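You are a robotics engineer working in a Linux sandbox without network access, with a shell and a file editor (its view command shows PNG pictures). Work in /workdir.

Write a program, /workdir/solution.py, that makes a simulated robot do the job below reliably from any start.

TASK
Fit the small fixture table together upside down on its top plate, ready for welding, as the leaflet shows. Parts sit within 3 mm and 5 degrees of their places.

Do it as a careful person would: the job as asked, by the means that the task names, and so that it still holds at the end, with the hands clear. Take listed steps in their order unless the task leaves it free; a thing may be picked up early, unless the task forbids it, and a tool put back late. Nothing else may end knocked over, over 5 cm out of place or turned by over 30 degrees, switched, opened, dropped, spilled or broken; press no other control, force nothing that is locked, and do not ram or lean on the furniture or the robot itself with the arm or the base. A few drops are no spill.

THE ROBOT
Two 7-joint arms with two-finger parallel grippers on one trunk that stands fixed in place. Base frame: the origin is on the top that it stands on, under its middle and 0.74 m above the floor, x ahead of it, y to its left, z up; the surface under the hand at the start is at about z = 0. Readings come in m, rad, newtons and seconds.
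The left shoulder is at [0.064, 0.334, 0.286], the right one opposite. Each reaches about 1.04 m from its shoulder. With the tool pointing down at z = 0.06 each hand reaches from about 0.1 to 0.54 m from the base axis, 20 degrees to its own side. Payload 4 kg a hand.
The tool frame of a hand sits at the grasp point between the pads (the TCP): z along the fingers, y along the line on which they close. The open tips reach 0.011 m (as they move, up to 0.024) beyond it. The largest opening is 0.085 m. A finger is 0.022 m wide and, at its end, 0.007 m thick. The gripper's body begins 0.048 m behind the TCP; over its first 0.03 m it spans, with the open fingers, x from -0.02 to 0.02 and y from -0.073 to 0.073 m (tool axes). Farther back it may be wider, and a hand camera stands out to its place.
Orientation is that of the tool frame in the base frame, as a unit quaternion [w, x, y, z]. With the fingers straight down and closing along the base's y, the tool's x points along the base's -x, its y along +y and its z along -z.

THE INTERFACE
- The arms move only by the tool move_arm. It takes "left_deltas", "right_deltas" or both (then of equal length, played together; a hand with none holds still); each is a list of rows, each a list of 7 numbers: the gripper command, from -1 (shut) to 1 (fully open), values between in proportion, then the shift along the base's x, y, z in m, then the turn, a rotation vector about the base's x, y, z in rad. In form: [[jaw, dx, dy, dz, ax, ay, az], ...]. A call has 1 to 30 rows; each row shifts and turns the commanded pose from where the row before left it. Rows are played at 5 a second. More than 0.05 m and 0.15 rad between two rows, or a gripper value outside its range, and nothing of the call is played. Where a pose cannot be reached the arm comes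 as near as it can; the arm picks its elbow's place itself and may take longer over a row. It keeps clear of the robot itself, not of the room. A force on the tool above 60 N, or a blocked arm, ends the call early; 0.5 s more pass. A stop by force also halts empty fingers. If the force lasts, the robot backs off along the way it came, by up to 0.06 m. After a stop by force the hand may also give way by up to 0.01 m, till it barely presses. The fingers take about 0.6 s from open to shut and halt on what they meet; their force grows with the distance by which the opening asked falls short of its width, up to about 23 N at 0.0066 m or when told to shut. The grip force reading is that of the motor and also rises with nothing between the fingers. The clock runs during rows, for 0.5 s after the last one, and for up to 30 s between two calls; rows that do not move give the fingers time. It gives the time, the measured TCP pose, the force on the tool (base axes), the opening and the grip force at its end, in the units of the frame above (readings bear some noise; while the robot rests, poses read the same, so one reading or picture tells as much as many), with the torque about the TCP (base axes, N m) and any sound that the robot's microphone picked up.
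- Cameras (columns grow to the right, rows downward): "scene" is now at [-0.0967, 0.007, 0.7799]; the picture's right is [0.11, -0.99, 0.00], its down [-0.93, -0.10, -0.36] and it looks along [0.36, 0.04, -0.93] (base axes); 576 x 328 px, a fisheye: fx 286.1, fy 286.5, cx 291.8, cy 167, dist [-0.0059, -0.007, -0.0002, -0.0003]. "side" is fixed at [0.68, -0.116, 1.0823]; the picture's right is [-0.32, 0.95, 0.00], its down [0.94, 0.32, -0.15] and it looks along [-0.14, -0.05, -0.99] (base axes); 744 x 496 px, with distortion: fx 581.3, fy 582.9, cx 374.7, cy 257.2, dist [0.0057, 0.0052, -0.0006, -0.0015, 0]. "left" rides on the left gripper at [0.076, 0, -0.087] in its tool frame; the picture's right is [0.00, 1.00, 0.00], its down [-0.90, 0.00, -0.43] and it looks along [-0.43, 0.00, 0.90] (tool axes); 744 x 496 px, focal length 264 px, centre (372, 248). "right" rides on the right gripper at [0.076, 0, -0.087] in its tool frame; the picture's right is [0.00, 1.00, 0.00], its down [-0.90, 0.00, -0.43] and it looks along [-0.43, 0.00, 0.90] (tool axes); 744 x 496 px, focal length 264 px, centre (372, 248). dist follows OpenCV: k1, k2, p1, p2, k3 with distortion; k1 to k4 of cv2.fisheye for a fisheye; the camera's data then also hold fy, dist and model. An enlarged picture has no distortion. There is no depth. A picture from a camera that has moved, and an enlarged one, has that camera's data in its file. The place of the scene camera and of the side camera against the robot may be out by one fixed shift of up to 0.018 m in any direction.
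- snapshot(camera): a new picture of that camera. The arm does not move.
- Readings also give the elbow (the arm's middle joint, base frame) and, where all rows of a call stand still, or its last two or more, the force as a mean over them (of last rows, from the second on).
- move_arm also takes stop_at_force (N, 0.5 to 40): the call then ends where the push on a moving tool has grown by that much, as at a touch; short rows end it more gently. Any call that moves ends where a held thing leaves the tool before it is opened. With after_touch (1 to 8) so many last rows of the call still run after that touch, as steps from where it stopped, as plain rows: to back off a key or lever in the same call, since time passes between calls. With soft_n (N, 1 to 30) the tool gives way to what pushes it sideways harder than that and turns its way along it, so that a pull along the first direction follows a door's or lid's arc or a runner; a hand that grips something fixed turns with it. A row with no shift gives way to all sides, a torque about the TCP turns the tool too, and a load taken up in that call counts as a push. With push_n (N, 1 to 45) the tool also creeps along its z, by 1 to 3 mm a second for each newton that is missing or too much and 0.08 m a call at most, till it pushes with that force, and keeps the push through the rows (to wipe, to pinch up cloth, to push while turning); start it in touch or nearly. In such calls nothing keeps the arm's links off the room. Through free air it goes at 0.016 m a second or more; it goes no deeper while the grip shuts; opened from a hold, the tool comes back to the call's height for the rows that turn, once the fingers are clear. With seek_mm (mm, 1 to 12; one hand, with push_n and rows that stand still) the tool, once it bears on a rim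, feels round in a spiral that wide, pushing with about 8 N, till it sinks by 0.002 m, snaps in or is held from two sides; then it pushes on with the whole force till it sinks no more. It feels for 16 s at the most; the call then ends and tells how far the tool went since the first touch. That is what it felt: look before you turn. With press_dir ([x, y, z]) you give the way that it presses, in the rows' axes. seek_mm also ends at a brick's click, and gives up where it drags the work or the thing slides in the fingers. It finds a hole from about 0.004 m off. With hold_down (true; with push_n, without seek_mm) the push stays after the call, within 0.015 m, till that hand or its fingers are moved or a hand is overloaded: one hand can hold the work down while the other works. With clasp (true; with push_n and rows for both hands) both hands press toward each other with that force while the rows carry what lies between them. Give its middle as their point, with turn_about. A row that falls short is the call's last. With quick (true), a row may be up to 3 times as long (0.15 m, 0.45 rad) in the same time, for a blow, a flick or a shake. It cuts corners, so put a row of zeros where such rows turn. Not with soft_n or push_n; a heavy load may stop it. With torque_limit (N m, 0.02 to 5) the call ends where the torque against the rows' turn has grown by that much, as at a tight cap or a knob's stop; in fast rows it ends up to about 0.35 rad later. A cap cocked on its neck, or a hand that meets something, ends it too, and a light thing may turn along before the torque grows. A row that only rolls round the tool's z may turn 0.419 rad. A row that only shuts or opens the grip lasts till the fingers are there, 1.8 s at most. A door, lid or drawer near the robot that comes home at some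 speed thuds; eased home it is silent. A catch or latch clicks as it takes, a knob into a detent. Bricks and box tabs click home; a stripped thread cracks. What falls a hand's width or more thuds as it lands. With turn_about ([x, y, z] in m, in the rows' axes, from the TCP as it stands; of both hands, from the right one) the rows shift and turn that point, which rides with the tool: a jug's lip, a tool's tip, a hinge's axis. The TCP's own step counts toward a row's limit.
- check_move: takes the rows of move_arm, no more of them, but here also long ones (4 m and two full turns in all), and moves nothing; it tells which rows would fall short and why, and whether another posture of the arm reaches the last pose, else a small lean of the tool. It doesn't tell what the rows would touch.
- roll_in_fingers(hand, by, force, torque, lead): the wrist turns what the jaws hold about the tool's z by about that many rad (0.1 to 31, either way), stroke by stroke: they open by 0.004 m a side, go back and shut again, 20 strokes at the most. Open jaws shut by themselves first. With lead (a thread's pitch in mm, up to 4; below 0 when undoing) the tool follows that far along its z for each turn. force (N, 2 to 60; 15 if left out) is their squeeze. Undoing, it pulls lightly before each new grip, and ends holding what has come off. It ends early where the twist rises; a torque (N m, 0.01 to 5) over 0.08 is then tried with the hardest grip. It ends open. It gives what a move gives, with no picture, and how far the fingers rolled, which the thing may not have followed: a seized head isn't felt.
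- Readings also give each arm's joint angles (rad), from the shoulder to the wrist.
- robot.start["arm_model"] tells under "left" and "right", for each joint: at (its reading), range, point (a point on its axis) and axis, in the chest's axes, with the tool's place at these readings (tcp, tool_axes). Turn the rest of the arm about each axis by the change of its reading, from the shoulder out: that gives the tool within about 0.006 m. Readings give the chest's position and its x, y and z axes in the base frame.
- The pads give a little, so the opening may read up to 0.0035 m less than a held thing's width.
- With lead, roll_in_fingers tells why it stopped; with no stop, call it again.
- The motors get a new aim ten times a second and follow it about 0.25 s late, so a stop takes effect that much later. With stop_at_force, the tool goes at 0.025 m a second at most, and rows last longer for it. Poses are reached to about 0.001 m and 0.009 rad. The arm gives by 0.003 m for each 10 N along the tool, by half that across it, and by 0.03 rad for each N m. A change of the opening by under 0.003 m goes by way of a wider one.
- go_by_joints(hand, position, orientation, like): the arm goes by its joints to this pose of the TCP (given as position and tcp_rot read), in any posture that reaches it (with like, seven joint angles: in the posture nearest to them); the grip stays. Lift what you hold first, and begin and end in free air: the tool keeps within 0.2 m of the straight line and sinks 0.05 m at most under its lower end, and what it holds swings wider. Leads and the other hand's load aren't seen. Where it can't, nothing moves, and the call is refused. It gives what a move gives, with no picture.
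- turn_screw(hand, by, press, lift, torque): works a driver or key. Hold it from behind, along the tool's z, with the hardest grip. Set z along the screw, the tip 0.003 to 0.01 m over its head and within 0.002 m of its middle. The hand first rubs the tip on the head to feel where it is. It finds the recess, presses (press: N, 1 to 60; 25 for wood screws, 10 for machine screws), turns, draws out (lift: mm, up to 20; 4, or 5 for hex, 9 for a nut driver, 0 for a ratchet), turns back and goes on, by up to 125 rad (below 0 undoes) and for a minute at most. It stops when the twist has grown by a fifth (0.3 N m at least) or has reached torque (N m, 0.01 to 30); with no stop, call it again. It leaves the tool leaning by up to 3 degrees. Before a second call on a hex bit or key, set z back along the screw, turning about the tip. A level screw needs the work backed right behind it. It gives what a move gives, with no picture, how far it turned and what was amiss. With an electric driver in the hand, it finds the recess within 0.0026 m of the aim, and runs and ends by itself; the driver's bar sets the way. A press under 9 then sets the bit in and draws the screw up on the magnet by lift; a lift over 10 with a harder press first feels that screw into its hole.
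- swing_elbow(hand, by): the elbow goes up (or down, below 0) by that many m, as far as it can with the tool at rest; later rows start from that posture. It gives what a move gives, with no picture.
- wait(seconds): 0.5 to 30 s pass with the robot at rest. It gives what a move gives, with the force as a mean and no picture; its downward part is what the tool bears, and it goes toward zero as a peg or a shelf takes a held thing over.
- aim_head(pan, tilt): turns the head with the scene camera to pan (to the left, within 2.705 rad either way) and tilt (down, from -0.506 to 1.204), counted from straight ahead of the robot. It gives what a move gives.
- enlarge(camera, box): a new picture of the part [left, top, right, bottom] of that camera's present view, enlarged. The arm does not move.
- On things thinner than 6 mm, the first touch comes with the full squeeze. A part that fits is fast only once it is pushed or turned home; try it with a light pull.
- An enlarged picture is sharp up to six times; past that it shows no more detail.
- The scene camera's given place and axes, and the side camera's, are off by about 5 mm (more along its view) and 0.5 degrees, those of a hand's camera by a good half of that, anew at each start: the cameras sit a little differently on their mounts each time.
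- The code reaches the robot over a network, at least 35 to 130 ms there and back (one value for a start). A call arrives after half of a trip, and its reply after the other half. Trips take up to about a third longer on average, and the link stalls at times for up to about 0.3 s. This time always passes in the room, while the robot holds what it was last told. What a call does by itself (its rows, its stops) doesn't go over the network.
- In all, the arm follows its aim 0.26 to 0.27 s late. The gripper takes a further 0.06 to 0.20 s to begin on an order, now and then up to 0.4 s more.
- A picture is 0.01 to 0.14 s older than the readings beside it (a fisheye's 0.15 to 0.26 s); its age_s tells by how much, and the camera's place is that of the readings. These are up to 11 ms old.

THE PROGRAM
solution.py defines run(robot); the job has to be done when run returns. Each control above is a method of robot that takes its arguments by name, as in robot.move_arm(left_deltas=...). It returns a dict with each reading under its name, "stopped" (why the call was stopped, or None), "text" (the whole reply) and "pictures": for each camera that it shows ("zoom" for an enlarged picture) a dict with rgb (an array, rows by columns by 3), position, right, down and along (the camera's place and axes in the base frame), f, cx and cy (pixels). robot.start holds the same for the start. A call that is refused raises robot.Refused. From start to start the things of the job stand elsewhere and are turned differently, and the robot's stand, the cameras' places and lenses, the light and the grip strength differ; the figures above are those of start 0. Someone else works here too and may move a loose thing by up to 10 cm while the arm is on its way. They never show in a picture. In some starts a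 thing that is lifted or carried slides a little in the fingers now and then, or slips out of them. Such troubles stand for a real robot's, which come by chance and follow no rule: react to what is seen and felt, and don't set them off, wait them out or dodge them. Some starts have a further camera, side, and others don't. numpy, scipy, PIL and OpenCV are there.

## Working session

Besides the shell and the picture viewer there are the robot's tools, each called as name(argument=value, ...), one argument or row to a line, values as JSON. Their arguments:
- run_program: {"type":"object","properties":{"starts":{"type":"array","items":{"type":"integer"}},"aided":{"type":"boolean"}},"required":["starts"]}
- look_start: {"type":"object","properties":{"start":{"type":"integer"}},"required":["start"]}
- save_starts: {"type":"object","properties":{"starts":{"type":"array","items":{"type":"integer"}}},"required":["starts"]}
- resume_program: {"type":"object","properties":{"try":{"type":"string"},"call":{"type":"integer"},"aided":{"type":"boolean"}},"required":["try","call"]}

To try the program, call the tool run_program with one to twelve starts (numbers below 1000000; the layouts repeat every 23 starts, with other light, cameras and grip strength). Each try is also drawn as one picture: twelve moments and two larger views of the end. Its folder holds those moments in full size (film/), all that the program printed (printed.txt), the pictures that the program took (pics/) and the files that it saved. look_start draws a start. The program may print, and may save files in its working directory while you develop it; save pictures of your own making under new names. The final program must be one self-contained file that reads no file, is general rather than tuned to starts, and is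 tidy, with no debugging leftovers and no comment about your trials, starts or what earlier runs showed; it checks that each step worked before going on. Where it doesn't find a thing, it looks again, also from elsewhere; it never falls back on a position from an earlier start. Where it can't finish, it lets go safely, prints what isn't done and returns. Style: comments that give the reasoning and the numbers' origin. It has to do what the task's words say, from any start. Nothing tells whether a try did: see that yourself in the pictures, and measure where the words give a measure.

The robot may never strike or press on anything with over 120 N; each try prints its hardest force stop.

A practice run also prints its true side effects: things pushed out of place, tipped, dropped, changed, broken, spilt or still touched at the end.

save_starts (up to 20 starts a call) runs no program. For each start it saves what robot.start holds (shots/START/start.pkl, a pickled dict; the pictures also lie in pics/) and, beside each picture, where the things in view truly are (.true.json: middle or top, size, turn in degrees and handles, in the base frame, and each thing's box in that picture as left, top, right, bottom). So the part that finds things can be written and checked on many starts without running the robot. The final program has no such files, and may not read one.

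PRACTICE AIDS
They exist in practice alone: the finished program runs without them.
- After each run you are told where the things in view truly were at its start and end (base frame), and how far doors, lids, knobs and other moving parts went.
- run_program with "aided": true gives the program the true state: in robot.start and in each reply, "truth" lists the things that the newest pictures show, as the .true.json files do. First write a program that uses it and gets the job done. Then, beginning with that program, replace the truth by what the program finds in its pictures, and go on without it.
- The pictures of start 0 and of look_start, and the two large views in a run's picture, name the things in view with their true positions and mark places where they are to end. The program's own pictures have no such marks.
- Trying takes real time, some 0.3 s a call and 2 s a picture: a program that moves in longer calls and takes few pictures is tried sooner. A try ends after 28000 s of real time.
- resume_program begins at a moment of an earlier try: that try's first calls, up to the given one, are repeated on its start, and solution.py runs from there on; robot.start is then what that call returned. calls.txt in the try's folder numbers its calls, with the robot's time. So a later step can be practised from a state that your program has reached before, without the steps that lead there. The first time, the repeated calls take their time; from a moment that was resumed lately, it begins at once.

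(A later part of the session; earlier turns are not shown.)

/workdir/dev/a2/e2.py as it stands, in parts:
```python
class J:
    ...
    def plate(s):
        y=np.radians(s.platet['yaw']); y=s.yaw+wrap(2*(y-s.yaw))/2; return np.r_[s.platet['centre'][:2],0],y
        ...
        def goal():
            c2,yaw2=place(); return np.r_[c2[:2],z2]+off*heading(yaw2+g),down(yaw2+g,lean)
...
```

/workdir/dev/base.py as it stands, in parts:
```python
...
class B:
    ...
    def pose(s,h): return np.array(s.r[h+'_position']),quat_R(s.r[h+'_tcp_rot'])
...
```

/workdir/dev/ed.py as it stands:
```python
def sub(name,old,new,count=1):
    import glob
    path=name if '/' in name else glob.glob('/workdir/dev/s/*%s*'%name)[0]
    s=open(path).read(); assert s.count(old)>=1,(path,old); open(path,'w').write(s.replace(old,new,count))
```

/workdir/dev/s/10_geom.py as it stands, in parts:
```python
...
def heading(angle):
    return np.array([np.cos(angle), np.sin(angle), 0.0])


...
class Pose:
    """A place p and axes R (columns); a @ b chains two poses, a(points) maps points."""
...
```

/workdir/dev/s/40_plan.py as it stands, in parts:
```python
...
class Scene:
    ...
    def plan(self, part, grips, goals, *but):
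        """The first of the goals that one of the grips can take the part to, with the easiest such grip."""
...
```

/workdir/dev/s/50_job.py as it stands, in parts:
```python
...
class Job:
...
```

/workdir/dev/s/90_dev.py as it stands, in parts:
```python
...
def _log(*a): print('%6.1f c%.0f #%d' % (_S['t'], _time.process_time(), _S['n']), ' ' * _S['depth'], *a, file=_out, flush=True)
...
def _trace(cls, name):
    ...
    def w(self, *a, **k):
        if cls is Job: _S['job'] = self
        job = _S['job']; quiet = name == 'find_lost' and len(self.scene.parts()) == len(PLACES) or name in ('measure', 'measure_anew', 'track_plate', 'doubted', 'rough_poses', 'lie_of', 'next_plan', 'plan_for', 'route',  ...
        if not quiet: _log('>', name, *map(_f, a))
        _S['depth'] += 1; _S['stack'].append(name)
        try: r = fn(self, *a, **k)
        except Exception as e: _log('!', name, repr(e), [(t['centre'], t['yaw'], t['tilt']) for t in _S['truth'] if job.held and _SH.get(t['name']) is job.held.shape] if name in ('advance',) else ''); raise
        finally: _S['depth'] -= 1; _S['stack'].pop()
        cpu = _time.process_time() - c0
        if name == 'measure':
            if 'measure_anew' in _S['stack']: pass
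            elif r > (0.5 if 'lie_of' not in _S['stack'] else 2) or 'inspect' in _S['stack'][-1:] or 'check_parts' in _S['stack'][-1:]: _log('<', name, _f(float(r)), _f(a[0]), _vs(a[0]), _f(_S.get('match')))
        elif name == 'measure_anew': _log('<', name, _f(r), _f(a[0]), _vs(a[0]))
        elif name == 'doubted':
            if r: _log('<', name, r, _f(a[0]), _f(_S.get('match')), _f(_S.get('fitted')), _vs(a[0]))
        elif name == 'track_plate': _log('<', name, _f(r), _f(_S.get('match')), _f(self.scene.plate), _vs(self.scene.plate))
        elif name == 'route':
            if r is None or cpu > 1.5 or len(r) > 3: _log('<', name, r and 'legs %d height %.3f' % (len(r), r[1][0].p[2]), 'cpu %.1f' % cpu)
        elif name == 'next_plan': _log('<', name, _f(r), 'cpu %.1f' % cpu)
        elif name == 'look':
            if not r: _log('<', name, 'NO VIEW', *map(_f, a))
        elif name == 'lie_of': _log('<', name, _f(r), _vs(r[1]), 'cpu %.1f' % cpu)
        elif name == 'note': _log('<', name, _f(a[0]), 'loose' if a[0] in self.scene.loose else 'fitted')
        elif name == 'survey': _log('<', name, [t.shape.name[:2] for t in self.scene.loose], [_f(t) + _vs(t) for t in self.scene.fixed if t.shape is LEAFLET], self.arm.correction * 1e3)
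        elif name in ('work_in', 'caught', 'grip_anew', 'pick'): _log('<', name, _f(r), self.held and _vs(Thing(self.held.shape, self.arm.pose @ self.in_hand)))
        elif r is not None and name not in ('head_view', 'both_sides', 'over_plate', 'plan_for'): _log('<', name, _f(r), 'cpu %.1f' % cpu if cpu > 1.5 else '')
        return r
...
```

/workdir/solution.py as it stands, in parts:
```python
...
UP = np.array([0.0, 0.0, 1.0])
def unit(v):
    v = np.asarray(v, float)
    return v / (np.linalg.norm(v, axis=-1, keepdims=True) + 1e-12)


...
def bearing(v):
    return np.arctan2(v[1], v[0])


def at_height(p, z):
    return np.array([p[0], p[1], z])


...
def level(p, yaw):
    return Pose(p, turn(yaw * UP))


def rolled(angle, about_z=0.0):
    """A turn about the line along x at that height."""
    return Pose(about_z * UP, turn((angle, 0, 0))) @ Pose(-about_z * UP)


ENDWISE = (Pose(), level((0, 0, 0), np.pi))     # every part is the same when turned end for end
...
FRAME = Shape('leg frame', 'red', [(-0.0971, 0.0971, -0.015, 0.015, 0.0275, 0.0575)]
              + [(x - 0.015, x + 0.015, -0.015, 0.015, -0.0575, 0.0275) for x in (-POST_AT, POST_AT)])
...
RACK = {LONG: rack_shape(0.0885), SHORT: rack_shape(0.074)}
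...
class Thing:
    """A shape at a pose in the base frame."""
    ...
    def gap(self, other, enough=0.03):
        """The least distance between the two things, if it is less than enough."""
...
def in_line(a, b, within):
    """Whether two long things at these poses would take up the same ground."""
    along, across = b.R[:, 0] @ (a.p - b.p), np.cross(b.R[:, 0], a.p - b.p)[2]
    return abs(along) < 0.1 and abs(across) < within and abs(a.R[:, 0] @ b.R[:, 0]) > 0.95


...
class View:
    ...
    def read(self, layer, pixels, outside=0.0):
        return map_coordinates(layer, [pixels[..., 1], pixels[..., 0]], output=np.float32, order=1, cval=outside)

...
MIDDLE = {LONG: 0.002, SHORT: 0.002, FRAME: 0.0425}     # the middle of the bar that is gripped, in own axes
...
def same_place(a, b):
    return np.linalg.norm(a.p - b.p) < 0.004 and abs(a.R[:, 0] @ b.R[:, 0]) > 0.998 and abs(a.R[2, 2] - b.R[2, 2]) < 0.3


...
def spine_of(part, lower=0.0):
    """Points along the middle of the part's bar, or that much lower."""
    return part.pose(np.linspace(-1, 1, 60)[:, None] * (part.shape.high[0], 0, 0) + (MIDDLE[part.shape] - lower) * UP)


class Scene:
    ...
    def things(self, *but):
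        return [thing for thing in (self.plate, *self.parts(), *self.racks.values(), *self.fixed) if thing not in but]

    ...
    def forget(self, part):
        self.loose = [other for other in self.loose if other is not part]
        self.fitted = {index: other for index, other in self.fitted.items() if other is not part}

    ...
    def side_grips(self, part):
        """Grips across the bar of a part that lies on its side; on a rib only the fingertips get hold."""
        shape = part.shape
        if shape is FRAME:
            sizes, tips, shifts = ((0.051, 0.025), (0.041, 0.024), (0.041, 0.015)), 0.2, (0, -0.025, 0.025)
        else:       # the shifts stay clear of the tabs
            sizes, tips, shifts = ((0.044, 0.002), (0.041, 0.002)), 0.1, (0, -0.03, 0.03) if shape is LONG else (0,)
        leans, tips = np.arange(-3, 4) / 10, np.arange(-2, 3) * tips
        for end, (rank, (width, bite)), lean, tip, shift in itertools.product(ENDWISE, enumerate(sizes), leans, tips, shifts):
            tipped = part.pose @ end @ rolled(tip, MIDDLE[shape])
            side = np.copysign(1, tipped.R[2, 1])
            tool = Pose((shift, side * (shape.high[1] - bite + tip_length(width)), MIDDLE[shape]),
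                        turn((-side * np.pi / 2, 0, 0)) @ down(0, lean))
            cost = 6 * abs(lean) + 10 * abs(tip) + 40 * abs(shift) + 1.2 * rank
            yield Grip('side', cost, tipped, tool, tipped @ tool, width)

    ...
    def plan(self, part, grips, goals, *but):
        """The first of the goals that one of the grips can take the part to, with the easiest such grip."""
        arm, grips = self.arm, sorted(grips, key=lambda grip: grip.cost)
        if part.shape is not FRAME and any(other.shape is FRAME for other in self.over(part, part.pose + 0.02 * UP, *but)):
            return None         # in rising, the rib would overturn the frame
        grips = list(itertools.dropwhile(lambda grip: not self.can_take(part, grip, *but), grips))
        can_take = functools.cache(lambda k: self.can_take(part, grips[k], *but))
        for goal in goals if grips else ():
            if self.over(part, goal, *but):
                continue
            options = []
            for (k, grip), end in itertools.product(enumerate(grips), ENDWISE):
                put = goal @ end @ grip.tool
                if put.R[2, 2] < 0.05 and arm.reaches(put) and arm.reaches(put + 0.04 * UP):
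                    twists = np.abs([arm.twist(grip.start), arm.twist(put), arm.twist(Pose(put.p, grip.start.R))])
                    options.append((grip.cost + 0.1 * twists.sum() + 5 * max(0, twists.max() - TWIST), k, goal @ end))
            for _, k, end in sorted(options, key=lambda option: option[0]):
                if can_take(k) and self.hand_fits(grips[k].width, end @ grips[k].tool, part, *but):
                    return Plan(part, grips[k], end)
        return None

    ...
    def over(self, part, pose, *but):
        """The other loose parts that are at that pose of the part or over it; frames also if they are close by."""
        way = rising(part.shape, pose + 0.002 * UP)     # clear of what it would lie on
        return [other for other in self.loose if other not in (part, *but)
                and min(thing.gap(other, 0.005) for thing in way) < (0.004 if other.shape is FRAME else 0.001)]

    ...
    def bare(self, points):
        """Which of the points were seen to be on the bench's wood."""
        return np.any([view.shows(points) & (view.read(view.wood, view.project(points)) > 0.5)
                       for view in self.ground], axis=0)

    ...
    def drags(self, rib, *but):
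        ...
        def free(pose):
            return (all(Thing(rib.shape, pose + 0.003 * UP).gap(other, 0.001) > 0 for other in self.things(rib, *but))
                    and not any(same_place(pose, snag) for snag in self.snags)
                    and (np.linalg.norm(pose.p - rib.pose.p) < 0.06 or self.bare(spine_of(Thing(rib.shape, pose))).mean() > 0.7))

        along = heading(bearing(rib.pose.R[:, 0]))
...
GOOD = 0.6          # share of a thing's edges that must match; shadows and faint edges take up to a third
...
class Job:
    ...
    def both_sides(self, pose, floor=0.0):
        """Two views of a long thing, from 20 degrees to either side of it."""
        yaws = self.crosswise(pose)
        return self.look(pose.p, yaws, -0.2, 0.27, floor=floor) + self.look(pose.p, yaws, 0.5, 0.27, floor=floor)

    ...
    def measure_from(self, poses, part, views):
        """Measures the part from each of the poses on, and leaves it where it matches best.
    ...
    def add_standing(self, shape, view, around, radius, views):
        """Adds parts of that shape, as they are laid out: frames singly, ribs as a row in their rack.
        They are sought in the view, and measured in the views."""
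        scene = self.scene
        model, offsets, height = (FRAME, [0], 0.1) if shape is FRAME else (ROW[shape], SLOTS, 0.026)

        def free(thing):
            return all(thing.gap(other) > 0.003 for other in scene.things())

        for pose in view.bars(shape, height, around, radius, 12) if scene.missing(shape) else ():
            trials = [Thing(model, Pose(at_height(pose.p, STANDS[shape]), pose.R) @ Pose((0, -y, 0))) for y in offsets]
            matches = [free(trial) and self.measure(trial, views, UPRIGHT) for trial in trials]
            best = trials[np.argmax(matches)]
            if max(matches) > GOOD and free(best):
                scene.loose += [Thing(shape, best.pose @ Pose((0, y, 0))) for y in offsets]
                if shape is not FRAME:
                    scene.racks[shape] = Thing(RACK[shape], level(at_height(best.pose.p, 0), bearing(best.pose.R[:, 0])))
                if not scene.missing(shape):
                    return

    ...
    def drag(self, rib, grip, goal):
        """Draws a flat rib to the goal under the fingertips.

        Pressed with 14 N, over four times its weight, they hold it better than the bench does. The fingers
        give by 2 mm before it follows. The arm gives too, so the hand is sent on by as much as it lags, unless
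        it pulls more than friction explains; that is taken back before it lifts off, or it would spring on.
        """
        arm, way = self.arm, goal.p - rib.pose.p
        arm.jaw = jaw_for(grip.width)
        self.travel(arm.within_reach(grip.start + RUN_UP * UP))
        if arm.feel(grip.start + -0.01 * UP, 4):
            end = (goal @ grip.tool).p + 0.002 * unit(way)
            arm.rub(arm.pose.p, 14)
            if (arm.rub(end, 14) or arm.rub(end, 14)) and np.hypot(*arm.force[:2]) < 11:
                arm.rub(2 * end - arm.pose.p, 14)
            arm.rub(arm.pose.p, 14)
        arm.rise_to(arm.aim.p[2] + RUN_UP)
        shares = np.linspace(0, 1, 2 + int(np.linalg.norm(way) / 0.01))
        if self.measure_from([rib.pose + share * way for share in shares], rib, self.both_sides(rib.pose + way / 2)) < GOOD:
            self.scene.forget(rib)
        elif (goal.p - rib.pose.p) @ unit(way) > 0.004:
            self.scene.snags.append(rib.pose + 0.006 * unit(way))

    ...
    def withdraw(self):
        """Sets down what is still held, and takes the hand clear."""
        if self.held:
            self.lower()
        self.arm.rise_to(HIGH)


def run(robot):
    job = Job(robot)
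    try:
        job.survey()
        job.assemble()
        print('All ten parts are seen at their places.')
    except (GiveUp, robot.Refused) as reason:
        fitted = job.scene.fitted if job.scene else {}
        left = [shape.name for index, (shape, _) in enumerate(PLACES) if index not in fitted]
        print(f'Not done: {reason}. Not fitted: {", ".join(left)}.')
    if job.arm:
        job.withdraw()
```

View /tmp/o.png

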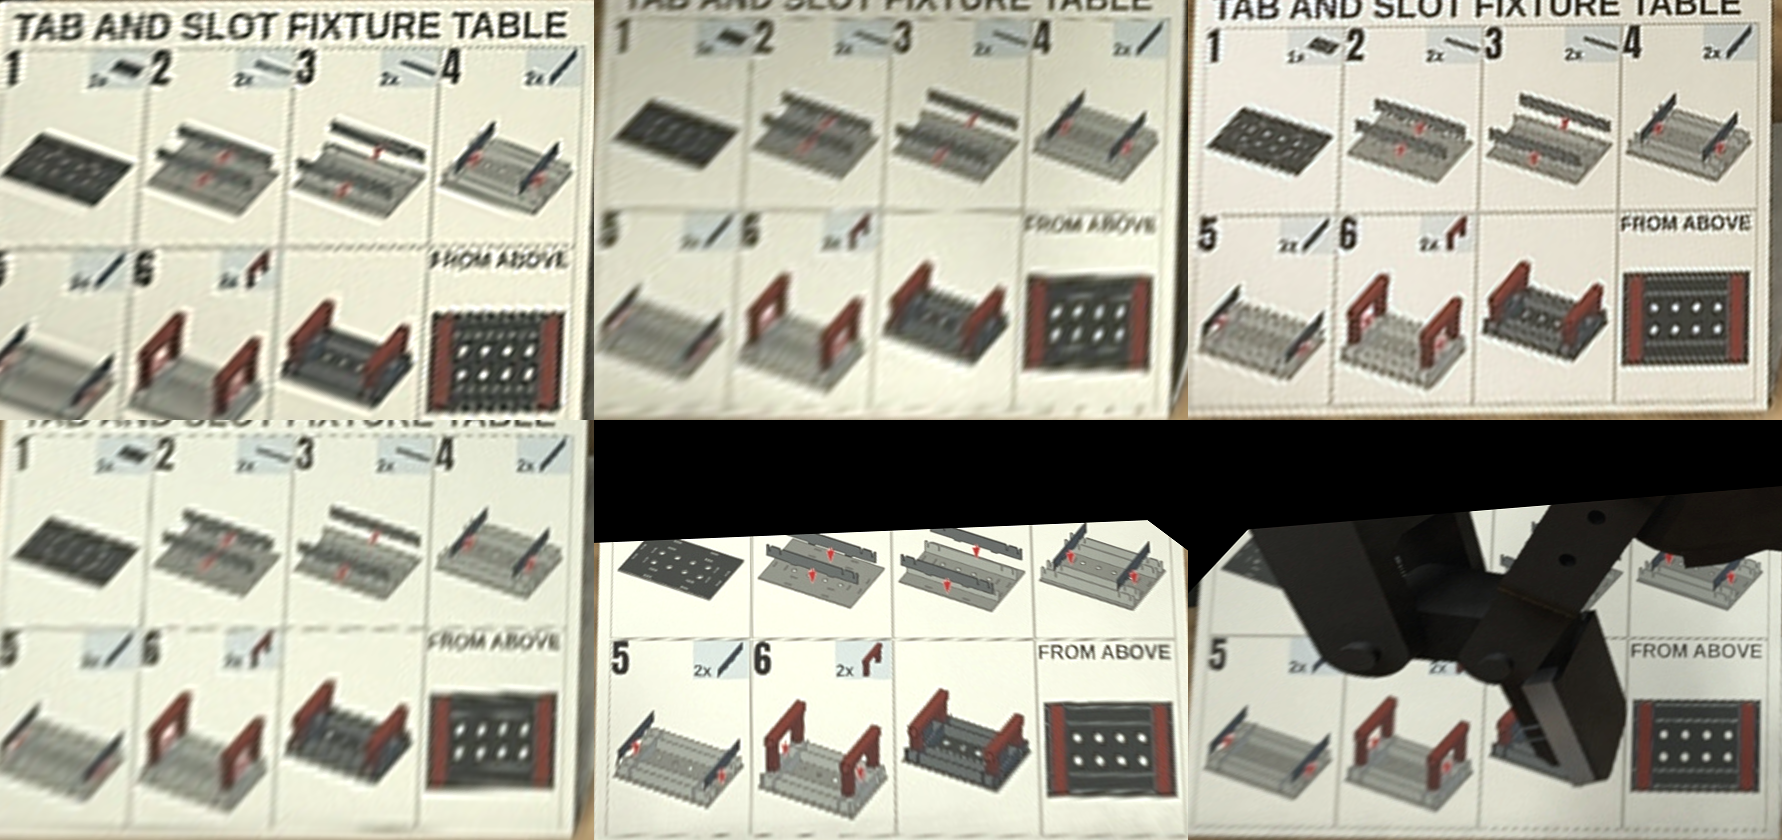

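```bash
cd /workdir && cat > dev/s/05_head.py <<'P'
"""Fits the tab-and-slot fixture table together, upside down on its top plate.

The order is the leaflet's: the inner, then the outer long ribs go into the plate's slots, the inner, then
the outer short ribs go over them, and the two leg frames go into the corner pockets that the ribs form.

The arm nearer to the plate does all the work. Every thing is a model made of boxes, with the sizes of the
real part, and is located by fitting the model's edges to the hand camera's pictures; the plate, whose slots
and holes make a good target, also serves to measure that camera's mount. Each round of the work is:

  1. choose a part and a grip from what is known of the bench (Scene),
  2. measure that part from close by, take it, and measure the plate again from over its place,
  3. lower it by touch, and work it in under a light push,
  4. let go, and see from two sides that all parts so far are at their places.

A frame that stands where the hand needs room is first set aside. A part that slips out of the fingers or has
been moved is sought anew, stood up if it has fallen over, and fitted before the next step is begun.
Lengths are in m, angles in rad and forces in N.
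"""
P
python - <<'P'
exec(open('/workdir/dev/ed.py').read())
sub('plan',"""        for end, (rank, (width, bite)), lean, tip, shift in itertools.product(ENDWISE, enumerate(sizes), leans, tips, shifts):
            tipped = part.pose @ end @ rolled(tip, MIDDLE[shape])
            side = np.copysign(1, tipped.R[2, 1])
""","""        for end, rank, lean, tip, shift in itertools.product(ENDWISE, range(len(sizes)), leans, tips, shifts):
            width, bite = sizes[rank]       # the opening, and how far the tips reach past the upper face
            tipped = part.pose @ end @ rolled(tip, MIDDLE[shape])
            side = np.copysign(1, tipped.R[2, 1])
""")
sub('plan',"""        if part.shape is not FRAME and any(other.shape is FRAME for other in self.over(part, part.pose + 0.02 * UP, *but)):
            return None         # in rising, the rib would overturn the frame
""","""        above = [other.shape for other in self.over(part, part.pose + 0.02 * UP, *but)]
        if part.shape is not FRAME and FRAME in above:
            return None         # in rising, the rib would overturn the frame
""")
sub('plan',"""            return (all(Thing(rib.shape, pose + 0.003 * UP).gap(other, 0.001) > 0 for other in self.things(rib, *but))
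                    and not any(same_place(pose, snag) for snag in self.snags)
                    and (np.linalg.norm(pose.p - rib.pose.p) < 0.06 or self.bare(spine_of(Thing(rib.shape, pose))).mean() > 0.7))
""","""            near = np.linalg.norm(pose.p - rib.pose.p) < 0.06
            return (all(Thing(rib.shape, pose + 0.003 * UP).gap(other, 0.001) > 0 for other in self.things(rib, *but))
                    and not any(same_place(pose, snag) for snag in self.snags)
                    and (near or self.bare(spine_of(Thing(rib.shape, pose))).mean() > 0.7))
""")
sub('plan',"""    return np.linalg.norm(a.p - b.p) < 0.004 and abs(a.R[:, 0] @ b.R[:, 0]) > 0.998 and abs(a.R[2, 2] - b.R[2, 2]) < 0.3
""","""    \"\"\"Whether two poses differ by no more than two measurements of a fallen part may: 4 mm and 4 degrees.\"\"\"
    return (np.linalg.norm(a.p - b.p) < 0.004 and abs(a.R[:, 0] @ b.R[:, 0]) > 0.998
            and abs(a.R[2, 2] - b.R[2, 2]) < 0.3)
""")
sub('job',"""                    scene.racks[shape] = Thing(RACK[shape], level(at_height(best.pose.p, 0), bearing(best.pose.R[:, 0])))
""","""                    foot = level(at_height(best.pose.p, 0), bearing(best.pose.R[:, 0]))
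                    scene.racks[shape] = Thing(RACK[shape], foot)
""")
sub('job',"""        shares = np.linspace(0, 1, 2 + int(np.linalg.norm(way) / 0.01))
        if self.measure_from([rib.pose + share * way for share in shares], rib, self.both_sides(rib.pose + way / 2)) < GOOD:
            self.scene.forget(rib)
        elif (goal.p - rib.pose.p) @ unit(way) > 0.004:
""","""        # It may have stuck anywhere on the way, at a hole or a tooth; it is not sent that way again.
        poses = [rib.pose + share * way for share in np.linspace(0, 1, 2 + int(np.linalg.norm(way) / 0.01))]
        if self.measure_from(poses, rib, self.both_sides(rib.pose + way / 2)) < GOOD:
            self.scene.forget(rib)
        elif (goal.p - rib.pose.p) @ unit(way) > 0.004:
""")
sub('job',"""    if job.arm:
        job.withdraw()""","""    finally:
        if job.arm:
            job.withdraw()""")
sub('geom',"""< 0.1 and abs(across) < within and abs(a.R[:, 0] @ b.R[:, 0]) > 0.95""","""< 0.1 and abs(across) < within and abs(a.R[:, 0] @ b.R[:, 0]) > 0.95""")
P
cat > dev/build.sh <<'E'
#!/bin/bash
# build.sh [dev [extra file]]
cd /workdir/dev/s
python - "$@" <<'P'
import sys,glob
parts=[open(f).read().strip('\n') for f in sorted(glob.glob('[0-8]*.py'))]
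s=parts[0]+'\n'+'\n\n\n'.join(parts[1:])+'\n'
if len(sys.argv)>2: s+='\n\n'+open(sys.argv[2]).read()
if len(sys.argv)>1: s+=open('90_dev.py').read()
compile(s,'solution.py','exec'); open('/workdir/solution.py','w').write(s)
P
E
dev/build.sh; awk 'length>120{print FILENAME":"FNR": "length}' solution.py; head -32 solution.py; python dev/brief.py 028 | cut -c1-420
```

```text
"""Fits the tab-and-slot fixture table together, upside down on its top plate.

The order is the leaflet's: the inner, then the outer long ribs go into the plate's slots, the inner, then
the outer short ribs go over them, and the two leg frames go into the corner pockets that the ribs form.

The arm nearer to the plate does all the work. Every thing is a model made of boxes, with the sizes of the
real part, and is located by fitting the model's edges to the hand camera's pictures; the plate, whose slots
and holes make a good target, also serves to measure that camera's mount. Each round of the work is:

  1. choose a part and a grip from what is known of the bench (Scene),
  2. measure that part from close by, take it, and measure the plate again from over its place,
  3. lower it by touch, and work it in under a light push,
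  4. let go, and see from two sides that all parts so far are at their places.

A frame that stands where the hand needs room is first set aside. A part that slips out of the fingers or has
been moved is sought anew, stood up if it has fallen over, and fitted before the next step is begun.
Lengths are in m, angles in rad and forces in N.
"""
import contextlib
import copy
import functools
import itertools
from collections import namedtuple

import cv2
import numpy as np
from scipy.ndimage import gaussian_filter1d, map_coordinates
from scipy.optimize import linprog, minimize
from scipy.spatial.transform import Rotation

# ---------------------------------------------------------------- poses

028_start37 | 0#35 aside skimT | 0#49 w9F anew !!drop#90 LOST#92 fallenl | 0#105 anew w0 | 1#146 w0 | 2#174 w0 | 3#202 caught w9 | 4#243 w0 | 5#271 w9F anew w9F w9F w9F anew w9F w1 | 6#402 w0 | 7#431 w0 | 8#459 w0 | 9#487 w0 END t655.1 cpu68
028_start38 | 0#35 w2 | 1#66 w0 | 2#95 w0 | 3#123 caught w13 | 4#168 w0 | 5#196 w9F anew w0 | 6#254 w0 | 7#283 w0 | 8#311 w0 | 9#339 !!drop#350 LOST#351 fallenl | 9#364 w13F anew w2 END t561.2 cpu58
028_start39 | 0#35 aside skimT | 0#49 w0 | 1#77 w1 | 2#106 w1 | 3#135 !!drop#146 LOST#147 fallenl doubt doubt | 0#167 anew w6 | 3#214 aside | 3#233 anew w0 | 4#279 !!drop#290 LOST#292 fallens | 4#304 aside | 4#323 anew caught w9 | 5#381 w0 | 6#410 w1 | 7#439 w9F anew w10 | 8#509 !!drop#520 LOST#521 fallenl | 8#534 aside | 8#552 w0 | 9#580 w9F anew w9F w9F w9F anew w2 END t901.7 cpu90
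028_start40 | 0#35 aside skimF | 0#49 w0 | 1#78 w0 | 2#106 w1 | 3#135 w0 | 4#163 w0 | 5#191 w0 | 6#219 w0 | 7#247 w0 | 8#276 w0 | 9#304 w0 END t438.7 cpu49
028_start41 | 0#35 aside skimT | 0#49 w0 | 1#77 w0 | 2#105 w0 | 3#133 w8 | 4#169 w0 | 5#197 w0 | 6#226 w0 | 7#254 caught w9 | 8#295 w0 doubt | 9#331 w0 doubt doubt LOST#367 noview#443 NOTRACK#443 noview#443 NOTRACK#443 !!assemble GiveUp('a part is lost') #471 END t640.5 cpu119
028_start42 | 0#35 aside skimT | 0#49 !!drop#60 LOST#61 fallenl | 0#73 anew w6 | 1#126 !!drop#137 LOST#139 fallenl | 1#152 aside | 1#172 anew w2 | 2#223 w0 | 3#251 SHORT#252 JOINTS#254 w0 | 4#283 caught w9 | 5#323 w9F anew w8 | 6#390 w0 | 7#419 w2 | 8#449 w0 | 9#478 w0 END t708.4 cpu85
028_start43 | 0#35 aside skimT | 0#49 !!drop#60 LOST#61 fallenl | 0#73 anew w1 | 1#115 w0 | 2#144 w1 | 3#173 !!drop#184 LOST#185 fallenl | 3#197 anew w0 | 4#243 w2 | 5#273 w9F anew w9F w2 | 6#348 w3 | 7#380 w13F anew w9F w1 | 8#459 w0 | 9#487 w0 END t693.5 cpu88
028_start44 | 0#35 aside skimT | 0#49 w3 | 1#80 w0 | 2#108 w2 | 3#138 w0 | 4#166 w0 | 5#194 w2 | 6#224 w0 | 7#253 w0 | 8#281 w0 | 9#310 w0 END t439.2 cpu46
028_start45 JOINTS#9 | 0#37 aside skimF | 0#51 w0 | 1#80 w1 | 2#109 w3 | 3#140 w0 | 4#168 w0 | 5#196 w0 | 6#224 w0 | 7#252 w0 | 8#281 w0 | 9#310 w0 END t492.1 cpu52
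028_start46 noview#19 | 0#31 aside skimT | 0#45 w9F anew w2 | 1#106 w5 | 2#139 w6 | 3#173 w7 | 4#208 w0 | 5#236 w1 | 6#265 w0 | 7#293 w0 | 8#321 w0 | 9#349 w0 END t476.8 cpu44
```

```bash
cd /workdir && cat > dev/hook_move.py <<'P'
# Practice only: the belief about a thing is shifted, which is to the program as if the thing had been moved.
_M = {}
def _rng(job):
    if 'rng' not in _M:
        rng = _M['rng'] = np.random.default_rng(int(abs(job.robot.start['left_position'][0] + job.robot.start['left_elbow'][1]) * 1e4))
        _M['plate'] = {int(rng.choice([0, 1, 2])): rng.choice(['pick', 'seat']), int(rng.choice([4, 6, 8])): rng.choice(['pick', 'seat'])}
        _M['frame'] = list(rng.permutation(['before', 'after', 'after']))
    return _M['rng']
def _shift(job, group, frame):
    rng, sc = _rng(job), job.scene
    for far in np.linspace(rng.uniform(0.05, 0.1), 0.02, 200):
        c = group[0].pose.p
        T = level(c + far * heading(rng.uniform(0, 7)), rng.uniform(-0.25, 0.25)) @ Pose(-c)
        if all(Thing(t.shape, T @ t.pose).gap(o) > 0.015 for t in group for o in sc.things(*group)):
            for t in group: t.pose = T @ t.pose
            _log('HOOK', frame, '%.0f mm' % (far * 1e3)); return
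_inspect, _pick, _grip_seat, _work = Job.inspect, Job.pick, Job.seat, Job.track_plate
def inspect(self, plan):
    _rng(self); how = plan.part.shape is FRAME and _M['frame'] and _M.get('rest') is None and _M['frame'].pop()
    if plan.part.shape is FRAME: _M['rest'] = True if how else _M.get('rest')
    if how == 'before': _shift(self, [plan.part], 'frame-before')
    r = _inspect(self, plan)
    if how == 'after' and r: _shift(self, [plan.part], 'frame-after')
    return r
def pick(self, part, grip):
    r = _pick(self, part, grip)
    if r and part.shape is FRAME: _M['rest'] = None
    return r
def seat(self, place, sure):
    _rng(self); k = len(self.scene.fitted)
    if _M['plate'].get(k) == 'pick':
        del _M['plate'][k]; _shift(self, [self.scene.plate, *self.scene.fitted.values()], 'plate-pick')
    return _grip_seat(self, place, sure)
def track_plate(self, views):
    r = _work(self, views); k = len(self.scene.fitted)
    if not self.held and k - 1 in _M.get('plate', {}) and _M['plate'][k - 1] == 'seat': _M['plate'][k - 1] = 'due'
    return r
_next = Job.plan_for
def plan_for(self, index):
    _rng(self)
    for k, v in list(_M['plate'].items()):
        if v == 'due': del _M['plate'][k]; _shift(self, [self.scene.plate, *self.scene.fitted.values()], 'plate-between')
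    return _next(self, index)
Job.inspect, Job.pick, Job.seat, Job.track_plate, Job.plan_for = inspect, pick, seat, track_plate, plan_for
P
dev/build.sh dev /workdir/dev/hook_move.py
```

```text
(no output)
```

run_program(
  starts=[0,3,7,9,11,14],
  aided=true,
)

```text
start 0: the program ran to its end; ended at 680 s after 528 calls; force stops 0; side effects: none; picture: runs/033_start0/film.png
truly, at the start (base frame, m): long rib middle [0.702, -0.454, 0.024], turned -135.0 degrees; short rib middle [0.249, -0.058, 0.024], turned -135.0 degrees; long rib middle [0.67, -0.422, 0.024], turned -135.0 degrees; short rib middle [0.217, -0.026, 0.024], turned -135.0 degrees; long rib middle [0.638, -0.39, 0.024], turned -135.0 degrees; short rib middle [0.186, 0.005, 0.024], turned -135.0 degrees; long rib middle [0.606, -0.359, 0.024], turned -135.0 degrees; short rib middle [0.154, 0.037, 0.024], turned -135.0 degrees; red leg frame middle [0.559, -0.111, 0.058], turned 121.0 degrees; red leg frame middle [0.299, 0.136, 0.058], turned 120.0 degrees; leaflet middle [0.294, -0.53, 0.133], turned 123.0 degrees; slotted top plate middle [0.414, -0.223, 0.003], turned 135.0 degrees
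truly, at the end (base frame, m): long rib middle [0.348, -0.288, 0.021], turned 135.0 degrees; short rib middle [0.485, -0.294, 0.021], turned -135.0 degrees; long rib middle [0.479, -0.157, 0.021], turned 135.0 degrees; short rib middle [0.342, -0.151, 0.021], turned -135.0 degrees; long rib middle [0.374, -0.262, 0.021], turned 135.0 degrees; short rib middle [0.51, -0.319, 0.021], turned -135.0 degrees; long rib middle [0.453, -0.182, 0.021], turned 135.0 degrees; short rib middle [0.317, -0.126, 0.021], turned -135.0 degrees; red leg frame middle [0.497, -0.307, 0.063], turned -135.0 degrees; red leg frame middle [0.329, -0.139, 0.063], turned 45.0 degrees; slotted top plate middle [0.414, -0.223, 0.003], turned 135.0 degrees; leaflet middle [0.294, -0.53, 0.133], turned 123.0 degrees
All ten parts are seen at their places.

start 3: the program ran to its end; ended at 1152 s after 801 calls; force stops 0; side effects: none; picture: runs/033_start3/film.png
truly, at the start (base frame, m): long rib middle [0.817, 0.175, 0.024], turned -90.0 degrees; short rib middle [0.217, 0.135, 0.024], turned -90.0 degrees; long rib middle [0.772, 0.175, 0.024], turned -90.0 degrees; short rib middle [0.172, 0.135, 0.024], turned -90.0 degrees; long rib middle [0.727, 0.175, 0.024], turned -90.0 degrees; short rib middle [0.127, 0.135, 0.024], turned -90.0 degrees; long rib middle [0.682, 0.175, 0.024], turned -90.0 degrees; short rib middle [0.082, 0.135, 0.024], turned -90.0 degrees; red leg frame middle [0.558, 0.319, 0.058], turned 13.0 degrees; red leg frame middle [0.321, 0.323, 0.058], turned 18.0 degrees; leaflet middle [0.477, -0.129, 0.133], turned 177.0 degrees; slotted top plate middle [0.45, 0.135, 0.003], turned -180.0 degrees
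truly, at the end (base frame, m): long rib middle [0.45, 0.227, 0.021], turned -180.0 degrees; short rib middle [0.349, 0.135, 0.021], turned -90.0 degrees; long rib middle [0.45, 0.043, 0.021], turned 0.0 degrees; short rib middle [0.551, 0.135, 0.021], turned -90.0 degrees; long rib middle [0.45, 0.191, 0.021], turned 0.0 degrees; short rib middle [0.313, 0.135, 0.021], turned -90.0 degrees; long rib middle [0.45, 0.079, 0.021], turned 0.0 degrees; short rib middle [0.587, 0.135, 0.021], turned -90.0 degrees; red leg frame middle [0.569, 0.136, 0.063], turned 90.0 degrees; red leg frame middle [0.331, 0.135, 0.063], turned -90.0 degrees; slotted top plate middle [0.45, 0.135, 0.003], turned 180.0 degrees; leaflet middle [0.477, -0.129, 0.133], turned 177.0 degrees
All ten parts are seen at their places.

start 7: the program ran to its end; ended at 1560 s after 995 calls; force stops 0; side effects: none; picture: runs/033_start7/film.png
truly, at the start (base frame, m): long rib middle [0.182, -0.065, 0.024], turned 135.0 degrees; short rib middle [0.578, 0.387, 0.024], turned 135.0 degrees; long rib middle [0.214, -0.034, 0.024], turned 135.0 degrees; short rib middle [0.61, 0.419, 0.024], turned 135.0 degrees; long rib middle [0.246, -0.002, 0.024], turned 135.0 degrees; short rib middle [0.642, 0.451, 0.024], turned 135.0 degrees; long rib middle [0.278, 0.03, 0.024], turned 135.0 degrees; short rib middle [0.673, 0.483, 0.024], turned 135.0 degrees; red leg frame middle [0.543, 0.117, 0.058], turned -130.0 degrees; red leg frame middle [0.755, 0.314, 0.058], turned 55.0 degrees; slotted top plate middle [0.414, 0.223, 0.003], turned 45.0 degrees; leaflet middle [0.287, 0.526, 0.133], turned 31.0 degrees
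truly, at the end (base frame, m): long rib middle [0.374, 0.263, 0.021], turned 45.0 degrees; short rib middle [0.342, 0.151, 0.021], turned 135.0 degrees; long rib middle [0.479, 0.158, 0.021], turned -135.0 degrees; short rib middle [0.485, 0.294, 0.021], turned 135.0 degrees; long rib middle [0.349, 0.288, 0.021], turned -135.0 degrees; short rib middle [0.316, 0.126, 0.021], turned 135.0 degrees; long rib middle [0.453, 0.183, 0.021], turned -135.0 degrees; short rib middle [0.511, 0.32, 0.021], turned 135.0 degrees; red leg frame middle [0.328, 0.139, 0.063], turned 135.0 degrees; red leg frame middle [0.497, 0.307, 0.063], turned -45.0 degrees; slotted top plate middle [0.414, 0.223, 0.003], turned 45.0 degrees; leaflet middle [0.287, 0.526, 0.133], turned 31.0 degrees
All ten parts are seen at their places.

start 9: the program ran to its end; ended at 632 s after 454 calls; force stops 0; side effects: none; picture: runs/033_start9/film.png
truly, at the start (base frame, m): long rib middle [0.817, 0.175, 0.024], turned -90.0 degrees; short rib middle [0.217, 0.135, 0.024], turned -90.0 degrees; long rib middle [0.772, 0.175, 0.024], turned -90.0 degrees; short rib middle [0.172, 0.135, 0.024], turned -90.0 degrees; long rib middle [0.727, 0.175, 0.024], turned -90.0 degrees; short rib middle [0.127, 0.135, 0.024], turned -90.0 degrees; long rib middle [0.682, 0.175, 0.024], turned -90.0 degrees; short rib middle [0.082, 0.135, 0.024], turned -90.0 degrees; red leg frame middle [0.55, 0.298, 0.058], turned 171.0 degrees; red leg frame middle [0.24, 0.33, 0.058], turned 169.0 degrees; leaflet middle [0.546, -0.158, 0.133], turned -174.0 degrees; slotted top plate middle [0.45, 0.135, 0.003], turned -180.0 degrees
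truly, at the end (base frame, m): long rib middle [0.45, 0.227, 0.021], turned 180.0 degrees; short rib middle [0.349, 0.135, 0.021], turned -90.0 degrees; long rib middle [0.45, 0.043, 0.021], turned 0.0 degrees; short rib middle [0.552, 0.135, 0.021], turned -90.0 degrees; long rib middle [0.45, 0.191, 0.021], turned 0.0 degrees; short rib middle [0.313, 0.135, 0.021], turned -90.0 degrees; long rib middle [0.45, 0.079, 0.021], turned 0.0 degrees; short rib middle [0.587, 0.135, 0.021], turned -90.0 degrees; red leg frame middle [0.331, 0.136, 0.063], turned 90.0 degrees; red leg frame middle [0.569, 0.136, 0.063], turned 90.0 degrees; slotted top plate middle [0.45, 0.135, 0.003], turned -180.0 degrees; leaflet middle [0.546, -0.158, 0.133], turned -174.0 degrees
All ten parts are seen at their places.

start 11: the program ran to its end; ended at 1579 s after 967 calls; force stops 0; side effects: none; picture: runs/033_start11/film.png
truly, at the start (base frame, m): long rib middle [0.817, 0.175, 0.024], turned -90.0 degrees; short rib middle [0.217, 0.135, 0.024], turned -90.0 degrees; long rib middle [0.772, 0.175, 0.024], turned -90.0 degrees; short rib middle [0.172, 0.135, 0.024], turned -90.0 degrees; long rib middle [0.727, 0.175, 0.024], turned -90.0 degrees; short rib middle [0.127, 0.135, 0.024], turned -90.0 degrees; long rib middle [0.682, 0.175, 0.024], turned -90.0 degrees; short rib middle [0.082, 0.135, 0.024], turned -90.0 degrees; red leg frame middle [0.642, 0.19, 0.058], turned 89.0 degrees; red leg frame middle [0.239, 0.303, 0.058], turned 13.0 degrees; leaflet middle [0.565, -0.142, 0.133], turned -174.0 degrees; slotted top plate middle [0.45, 0.135, 0.003], turned -180.0 degrees
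truly, at the end (base frame, m): long rib middle [0.487, 0.16, 0.007], turned -178.0 degrees; short rib middle [0.217, 0.135, 0.024], turned -90.0 degrees; long rib middle [0.433, 0.034, 0.021], turned 2.0 degrees; short rib middle [0.172, 0.135, 0.024], turned -90.0 degrees; long rib middle [0.428, 0.201, 0.007], turned 2.0 degrees; short rib middle [0.127, 0.135, 0.024], turned -90.0 degrees; long rib middle [0.432, 0.069, 0.021], turned 2.0 degrees; short rib middle [0.082, 0.135, 0.024], turned -90.0 degrees; red leg frame middle [0.613, 0.322, 0.058], turned 180.0 degrees; red leg frame middle [0.239, 0.303, 0.058], turned 13.0 degrees; slotted top plate middle [0.43, 0.125, 0.003], turned -178.0 degrees
Not done: no long rib is found that can be gripped. Not fitted: long rib, long rib, short rib, short rib, short rib, short rib, leg frame, leg frame.

start 14: the program ran to its end; ended at 74 s after 56 calls; force stops 0; side effects: none; picture: runs/033_start14/film.png
truly, at the start (base frame, m): long rib middle [0.817, 0.175, 0.024], turned -90.0 degrees; short rib middle [0.217, 0.135, 0.024], turned -90.0 degrees; long rib middle [0.772, 0.175, 0.024], turned -90.0 degrees; short rib middle [0.172, 0.135, 0.024], turned -90.0 degrees; long rib middle [0.727, 0.175, 0.024], turned -90.0 degrees; short rib middle [0.127, 0.135, 0.024], turned -90.0 degrees; long rib middle [0.682, 0.175, 0.024], turned -90.0 degrees; short rib middle [0.082, 0.135, 0.024], turned -90.0 degrees; red leg frame middle [0.546, 0.324, 0.058], turned 148.0 degrees; red leg frame middle [0.332, 0.328, 0.058], turned 164.0 degrees; leaflet middle [0.578, -0.115, 0.133], turned -172.0 degrees; slotted top plate middle [0.45, 0.135, 0.003], turned -180.0 degrees
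truly, at the end (base frame, m): long rib middle [0.817, 0.175, 0.024], turned -90.0 degrees; short rib middle [0.217, 0.135, 0.024], turned -90.0 degrees; long rib middle [0.772, 0.175, 0.024], turned -90.0 degrees; short rib middle [0.172, 0.135, 0.024], turned -90.0 degrees; long rib middle [0.727, 0.175, 0.024], turned -90.0 degrees; short rib middle [0.127, 0.135, 0.024], turned -90.0 degrees; long rib middle [0.682, 0.175, 0.024], turned -90.0 degrees; short rib middle [0.082, 0.135, 0.024], turned -90.0 degrees; red leg frame middle [0.546, 0.324, 0.058], turned 148.0 degrees; red leg frame middle [0.332, 0.328, 0.058], turned 164.0 degrees; leaflet middle [0.578, -0.115, 0.133], turned -172.0 degrees; slotted top plate middle [0.45, 0.135, 0.003], turned -180.0 degrees
Not done: the plate could not be measured. Not fitted: long rib, long rib, long rib, long rib, short rib, short rib, short rib, short rib, leg frame, leg frame.
```

```bash
cd /workdir; python dev/brief.py 033 | cut -c1-1500; cut -c1-200 runs/033_start14/trace.txt | head -70
```

```text
033_start0 noview#19 | 0#31 HOOK frame-before 56 mm#31 LOST#43 fallenl moved#56 | 0#56 aside skimT | 0#70 w6 | 1#104 w1 | 2#133 HOOK plate-pick 69 mm#142 NOTRACK#146 w1 | 3#166 w9F anew w0 | 4#224 w2 | 5#255 w0 | 6#283 HOOK plate-pick 67 mm#292 NOTRACK#296 NOTRACK#300 w0 doubt doubt LOST#323 fallens | 6#337 anew w0 | 7#382 w0 | 8#411 HOOK frame-after 73 mm#415 BLOCKED#419 | 8#419 LOST#427 fallenl moved#439 | 8#439 w5 | 9#473 HOOK frame-after 55 mm#478 BLOCKED#482 | 9#482 noview#486 moved#486 | 9#486 moved#494 | 9#494 w4 END t679.5 cpu93
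033_start3 | 0#35 HOOK frame-after 59 mm#39 BLOCKED#43 | 0#43 LOST#51 fallenl moved#82 | 0#82 aside skimT | 0#96 w0 | 1#124 HOOK plate-pick 54 mm#133 w0 | 2#152 w0 | 3#180 w0 | 4#208 w0 | 5#236 w0 | 6#264 w0 | 7#292 w1 | 8#322 HOOK frame-after 89 mm#326 !!drop#330 LOST#331 fallenl | 8#343 w0 HOOK plate-between 62 mm#372 | 9#372 HOOK frame-before 54 mm#372 moved#384 | 9#384 NOTRACK#397 NOTRACK#401 w9F NOTRACK#422 NOTRACK#426 anew NOTRACK#435 w17F w9F w9F NOTRACK#493 NOTRACK#497 anew NOTRACK#506 w9F w9F w17F w9F caught w9 NOTRACK#598 doubt doubt doubt doubt doubt doubt doubt doubt doubt doubt doubt doubt doubt doubt doubt doubt LOST#664 fallenl fallens fallens fallenl fallenl fallenl fallenl | 4#742 aside NOPLAN#760 LOST#760 fallens | 9#772 w0 END t1151.6 cpu266
033_start7 noview#19 | 0#31 HOOK frame-before 67 mm#31 LOST#43 fallenl moved#55 | 0#55 aside skimT | 0#69 w2 | 1#99 w0 | 2#127 caught w9 HOOK plate-between 71 mm#167 | 3#167 !!drop#178 LOST#179 noview#200 noview#200 noview#200 NOROUTE#200 NOROUTE#200 NOROUTE#200 NOROUTE#200 NOROUTE#200 noview#200 noview#216 noview#216 noview#216 NOROUTE#216 NOROUTE#216 NOROUTE#216 NOROUTE#216 NOROUTE#216 noview#216 fallenl | 3#216 LOST#224 noview#224 NOTRACK#224 fallenl moved#245 | 3#245 aside !!drop#261 LOST#262 fallenl | 3#274 !!drop#293 LOST#294 fallenl | 3#306 aside | 3#325 anew !!drop#348 LOST#349 fallenl | 3#370 aside | 1#388 aside | 1#407 anew w0 | 3#452 w13F anew w1 | 4#516 w0 | 5#544 w0 | 6#572 w0 HOOK plate-between 58 mm#600 | 7#600 NOTRACK#614 NOTRACK#618 w9F NOTRACK#639 NOTRACK#643 anew NOTRACK#652 w13F w9F caught w9 NOTRACK#712 doubt doubt doubt doubt doubt doubt doubt doubt doubt doubt doubt doubt doubt doubt doubt doubt LOST#778 fallens fallens fallens fallens fallenl fallenl fallenl fallenl | 7#848 anew w0 | 8#889 HOOK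 frame-after 70 mm#893 BLOCKED#897 | 8#897 LOST#906 fallenl moved#918 | 8#918 w3 | 9#950 HOOK frame-after 60 mm#954 BLOCKED#958 | 9#958 moved#966 | 9#966 w0 END t1559.5 cpu451
033_start9 | 0#35 HOOK frame-before 90 mm#35 LOST#47 fallenl moved#59 | 0#59 aside skimT | 0#73 w0 | 1#102 w1 HOOK plate-between 60 mm#132 | 2#132 NOTRACK#145 w1 | 3#165 w0 | 4#193 HOOK plate-pick 75 mm#202 w0 | 5#221 caught w9 | 6#261 w0 | 7#289 w9F anew w0 | 8#348 HOOK frame-after 92 mm#352 BLOCKED#356 | 8#356 LOST#364 fallenl moved#376 | 8#376 w0 | 9#404 HOOK frame-after 95 mm#408 !!drop#412 LOST#413 fallenl | 9#425 w0 END t632.1 cpu92
033_start11 | 0#35 aside skimF | 0#49 w0 | 1#77 w0 | 2#106 w0 HOOK plate-between 68 mm#134 | 3#134 NOTRACK#147 NOTRACK#151 w9F NOTRACK#172 NOTRACK#176 anew NOTRACK#185 w9F w9F w9F NOTRACK#234 NOTRACK#238 anew NOTRACK#247 w9F w9F w9F w9F caught w9 doubt doubt doubt doubt NOPLAN#346 LOST#346 fallenl NOPLAN#359 LOST#359 fallenl | 1#371 DRAG#379 MOVED slotted top plate [0.45, 0.135, 0.003] [0.45, 0.133, 0.003] -180.0 -180.0#384 | 1#397 HOOK frame-after 91 mm#401 !!drop#405 LOST#406 fallenl | 1#418 aside skimT NOPLAN#432 LOST#432 fallenl | 1#445 aside | 1#464 anew w1 | 3#510 aside !!drop#526 LOST#527 fallenl | 3#539 aside !!drop#555 LOST#556 fallenl doubt doubt doubt fallenl | 1#617 DRAG#625 MOVED slotted top plate [0.45, 0.133, 0.003] [0.437, 0.128, 0.003] -180.0 -179.0#632 MOVED slotted top plate [0.437, 0.128, 0.003] [0.43, 0.125, 0.003] -179.0 -178.0#633 LOST#644 NOTRACK#648 fallenl doubt | 1#672 | 1#680 DRAG#688 | 1#704 DRAG#712 | 1#728 DRAG#736 | 1#753 DRAG#761 NOPLAN#777 LOST#777 fallenl LOST#789 fallenl | 1#810 DRAG#818 | 1#835 DRAG#843 NOPLAN#860 LOST#860 fallenl LOST#872 fallenl NOPLAN#893 LOST#893 fallenl LOST#905 fallenl NOPLAN#942 LOST#942 fallenl LOST#954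 fallenl !!assemble GiveUp('no long rib is found that can be gripped') #966 END t1578.8 cpu555
033_start14 noview#19 noview#43 !!survey GiveUp('the plate could not be measured') #55 END t74.0 cpu3
   0.0 c1 #0  > survey
   9.9 c1 #2     by joints [0.1 0.  0.  1.  0.  0.7 0. ] 
  19.3 c1 #4     by joints [0.1 0.  0.  1.  0.  0.7 0. ] 
  19.3 c1 #4   > head_view 0 1.10
  20.4 c1 #6    picture 0
  24.1 c1 #7     by joints [ 0.2  1.   0.   0.3 -0.   1.6  0. ] 
  24.1 c1 #7   > calibrate
  24.1 c1 #8        CHECK every row is in reach
  26.2 c1 #11     picture 1
  29.2 c1 #14       rest error [-0.9 -1.1  0.6]
  29.2 c1 #15     picture 2
  31.5 c1 #17        move [] pos-aim [-2.1 -6.   1. ] z 318.2 F [ 0.  -0.3  0. ] o 85.2  
  32.5 c1 #18       rest error [-4.  -4.8  0.9]
  32.5 c1 #19     picture 3
  32.5 c1 #19    < look NO VIEW [0.778 0.176 0.003] x1 0.35 0.42 0 0.29
  37.2 c1 #21        move [] pos-aim [ 2.4 -7.5 -2.2] z 130.5 F [-0.5 -0.7 -0.3] o 85.2  
  38.2 c1 #22       rest error [ 4.9  6.2 -2.3]
  38.2 c1 #23     picture 4
  42.0 c1 #27     picture 5
  45.7 c1 #30       rest error [-2.5 -0.7 -0.4]
  45.7 c1 #31     picture 6
  45.7 c2 #31   > calibrate
  49.4 c2 #34       rest error [-3.3 -3.  -0.5]
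  49.4 c2 #35     picture 7
  53.1 c2 #38       rest error [ 1.7 -1.9 -1.6]
  53.1 c2 #39     picture 8
  56.8 c2 #42       rest error [-1.2 -2.  -1.2]
  56.8 c2 #43     picture 9
  56.8 c2 #43    < look NO VIEW [0.778 0.174 0.003] x1 0.35 0.42 0 0.29
  62.7 c2 #46       rest error [-1.3 -1.7 -0. ]
  62.7 c2 #47     picture 10
  66.5 c2 #51     picture 11
  71.0 c2 #54       rest error [-2.1 -1.1  2. ]
  71.0 c2 #55     picture 12
  71.0 c3 #55   ! survey GiveUp('the plate could not be measured') 
  71.0 c3 #55  > withdraw
  74.0 c3 #56  END
```

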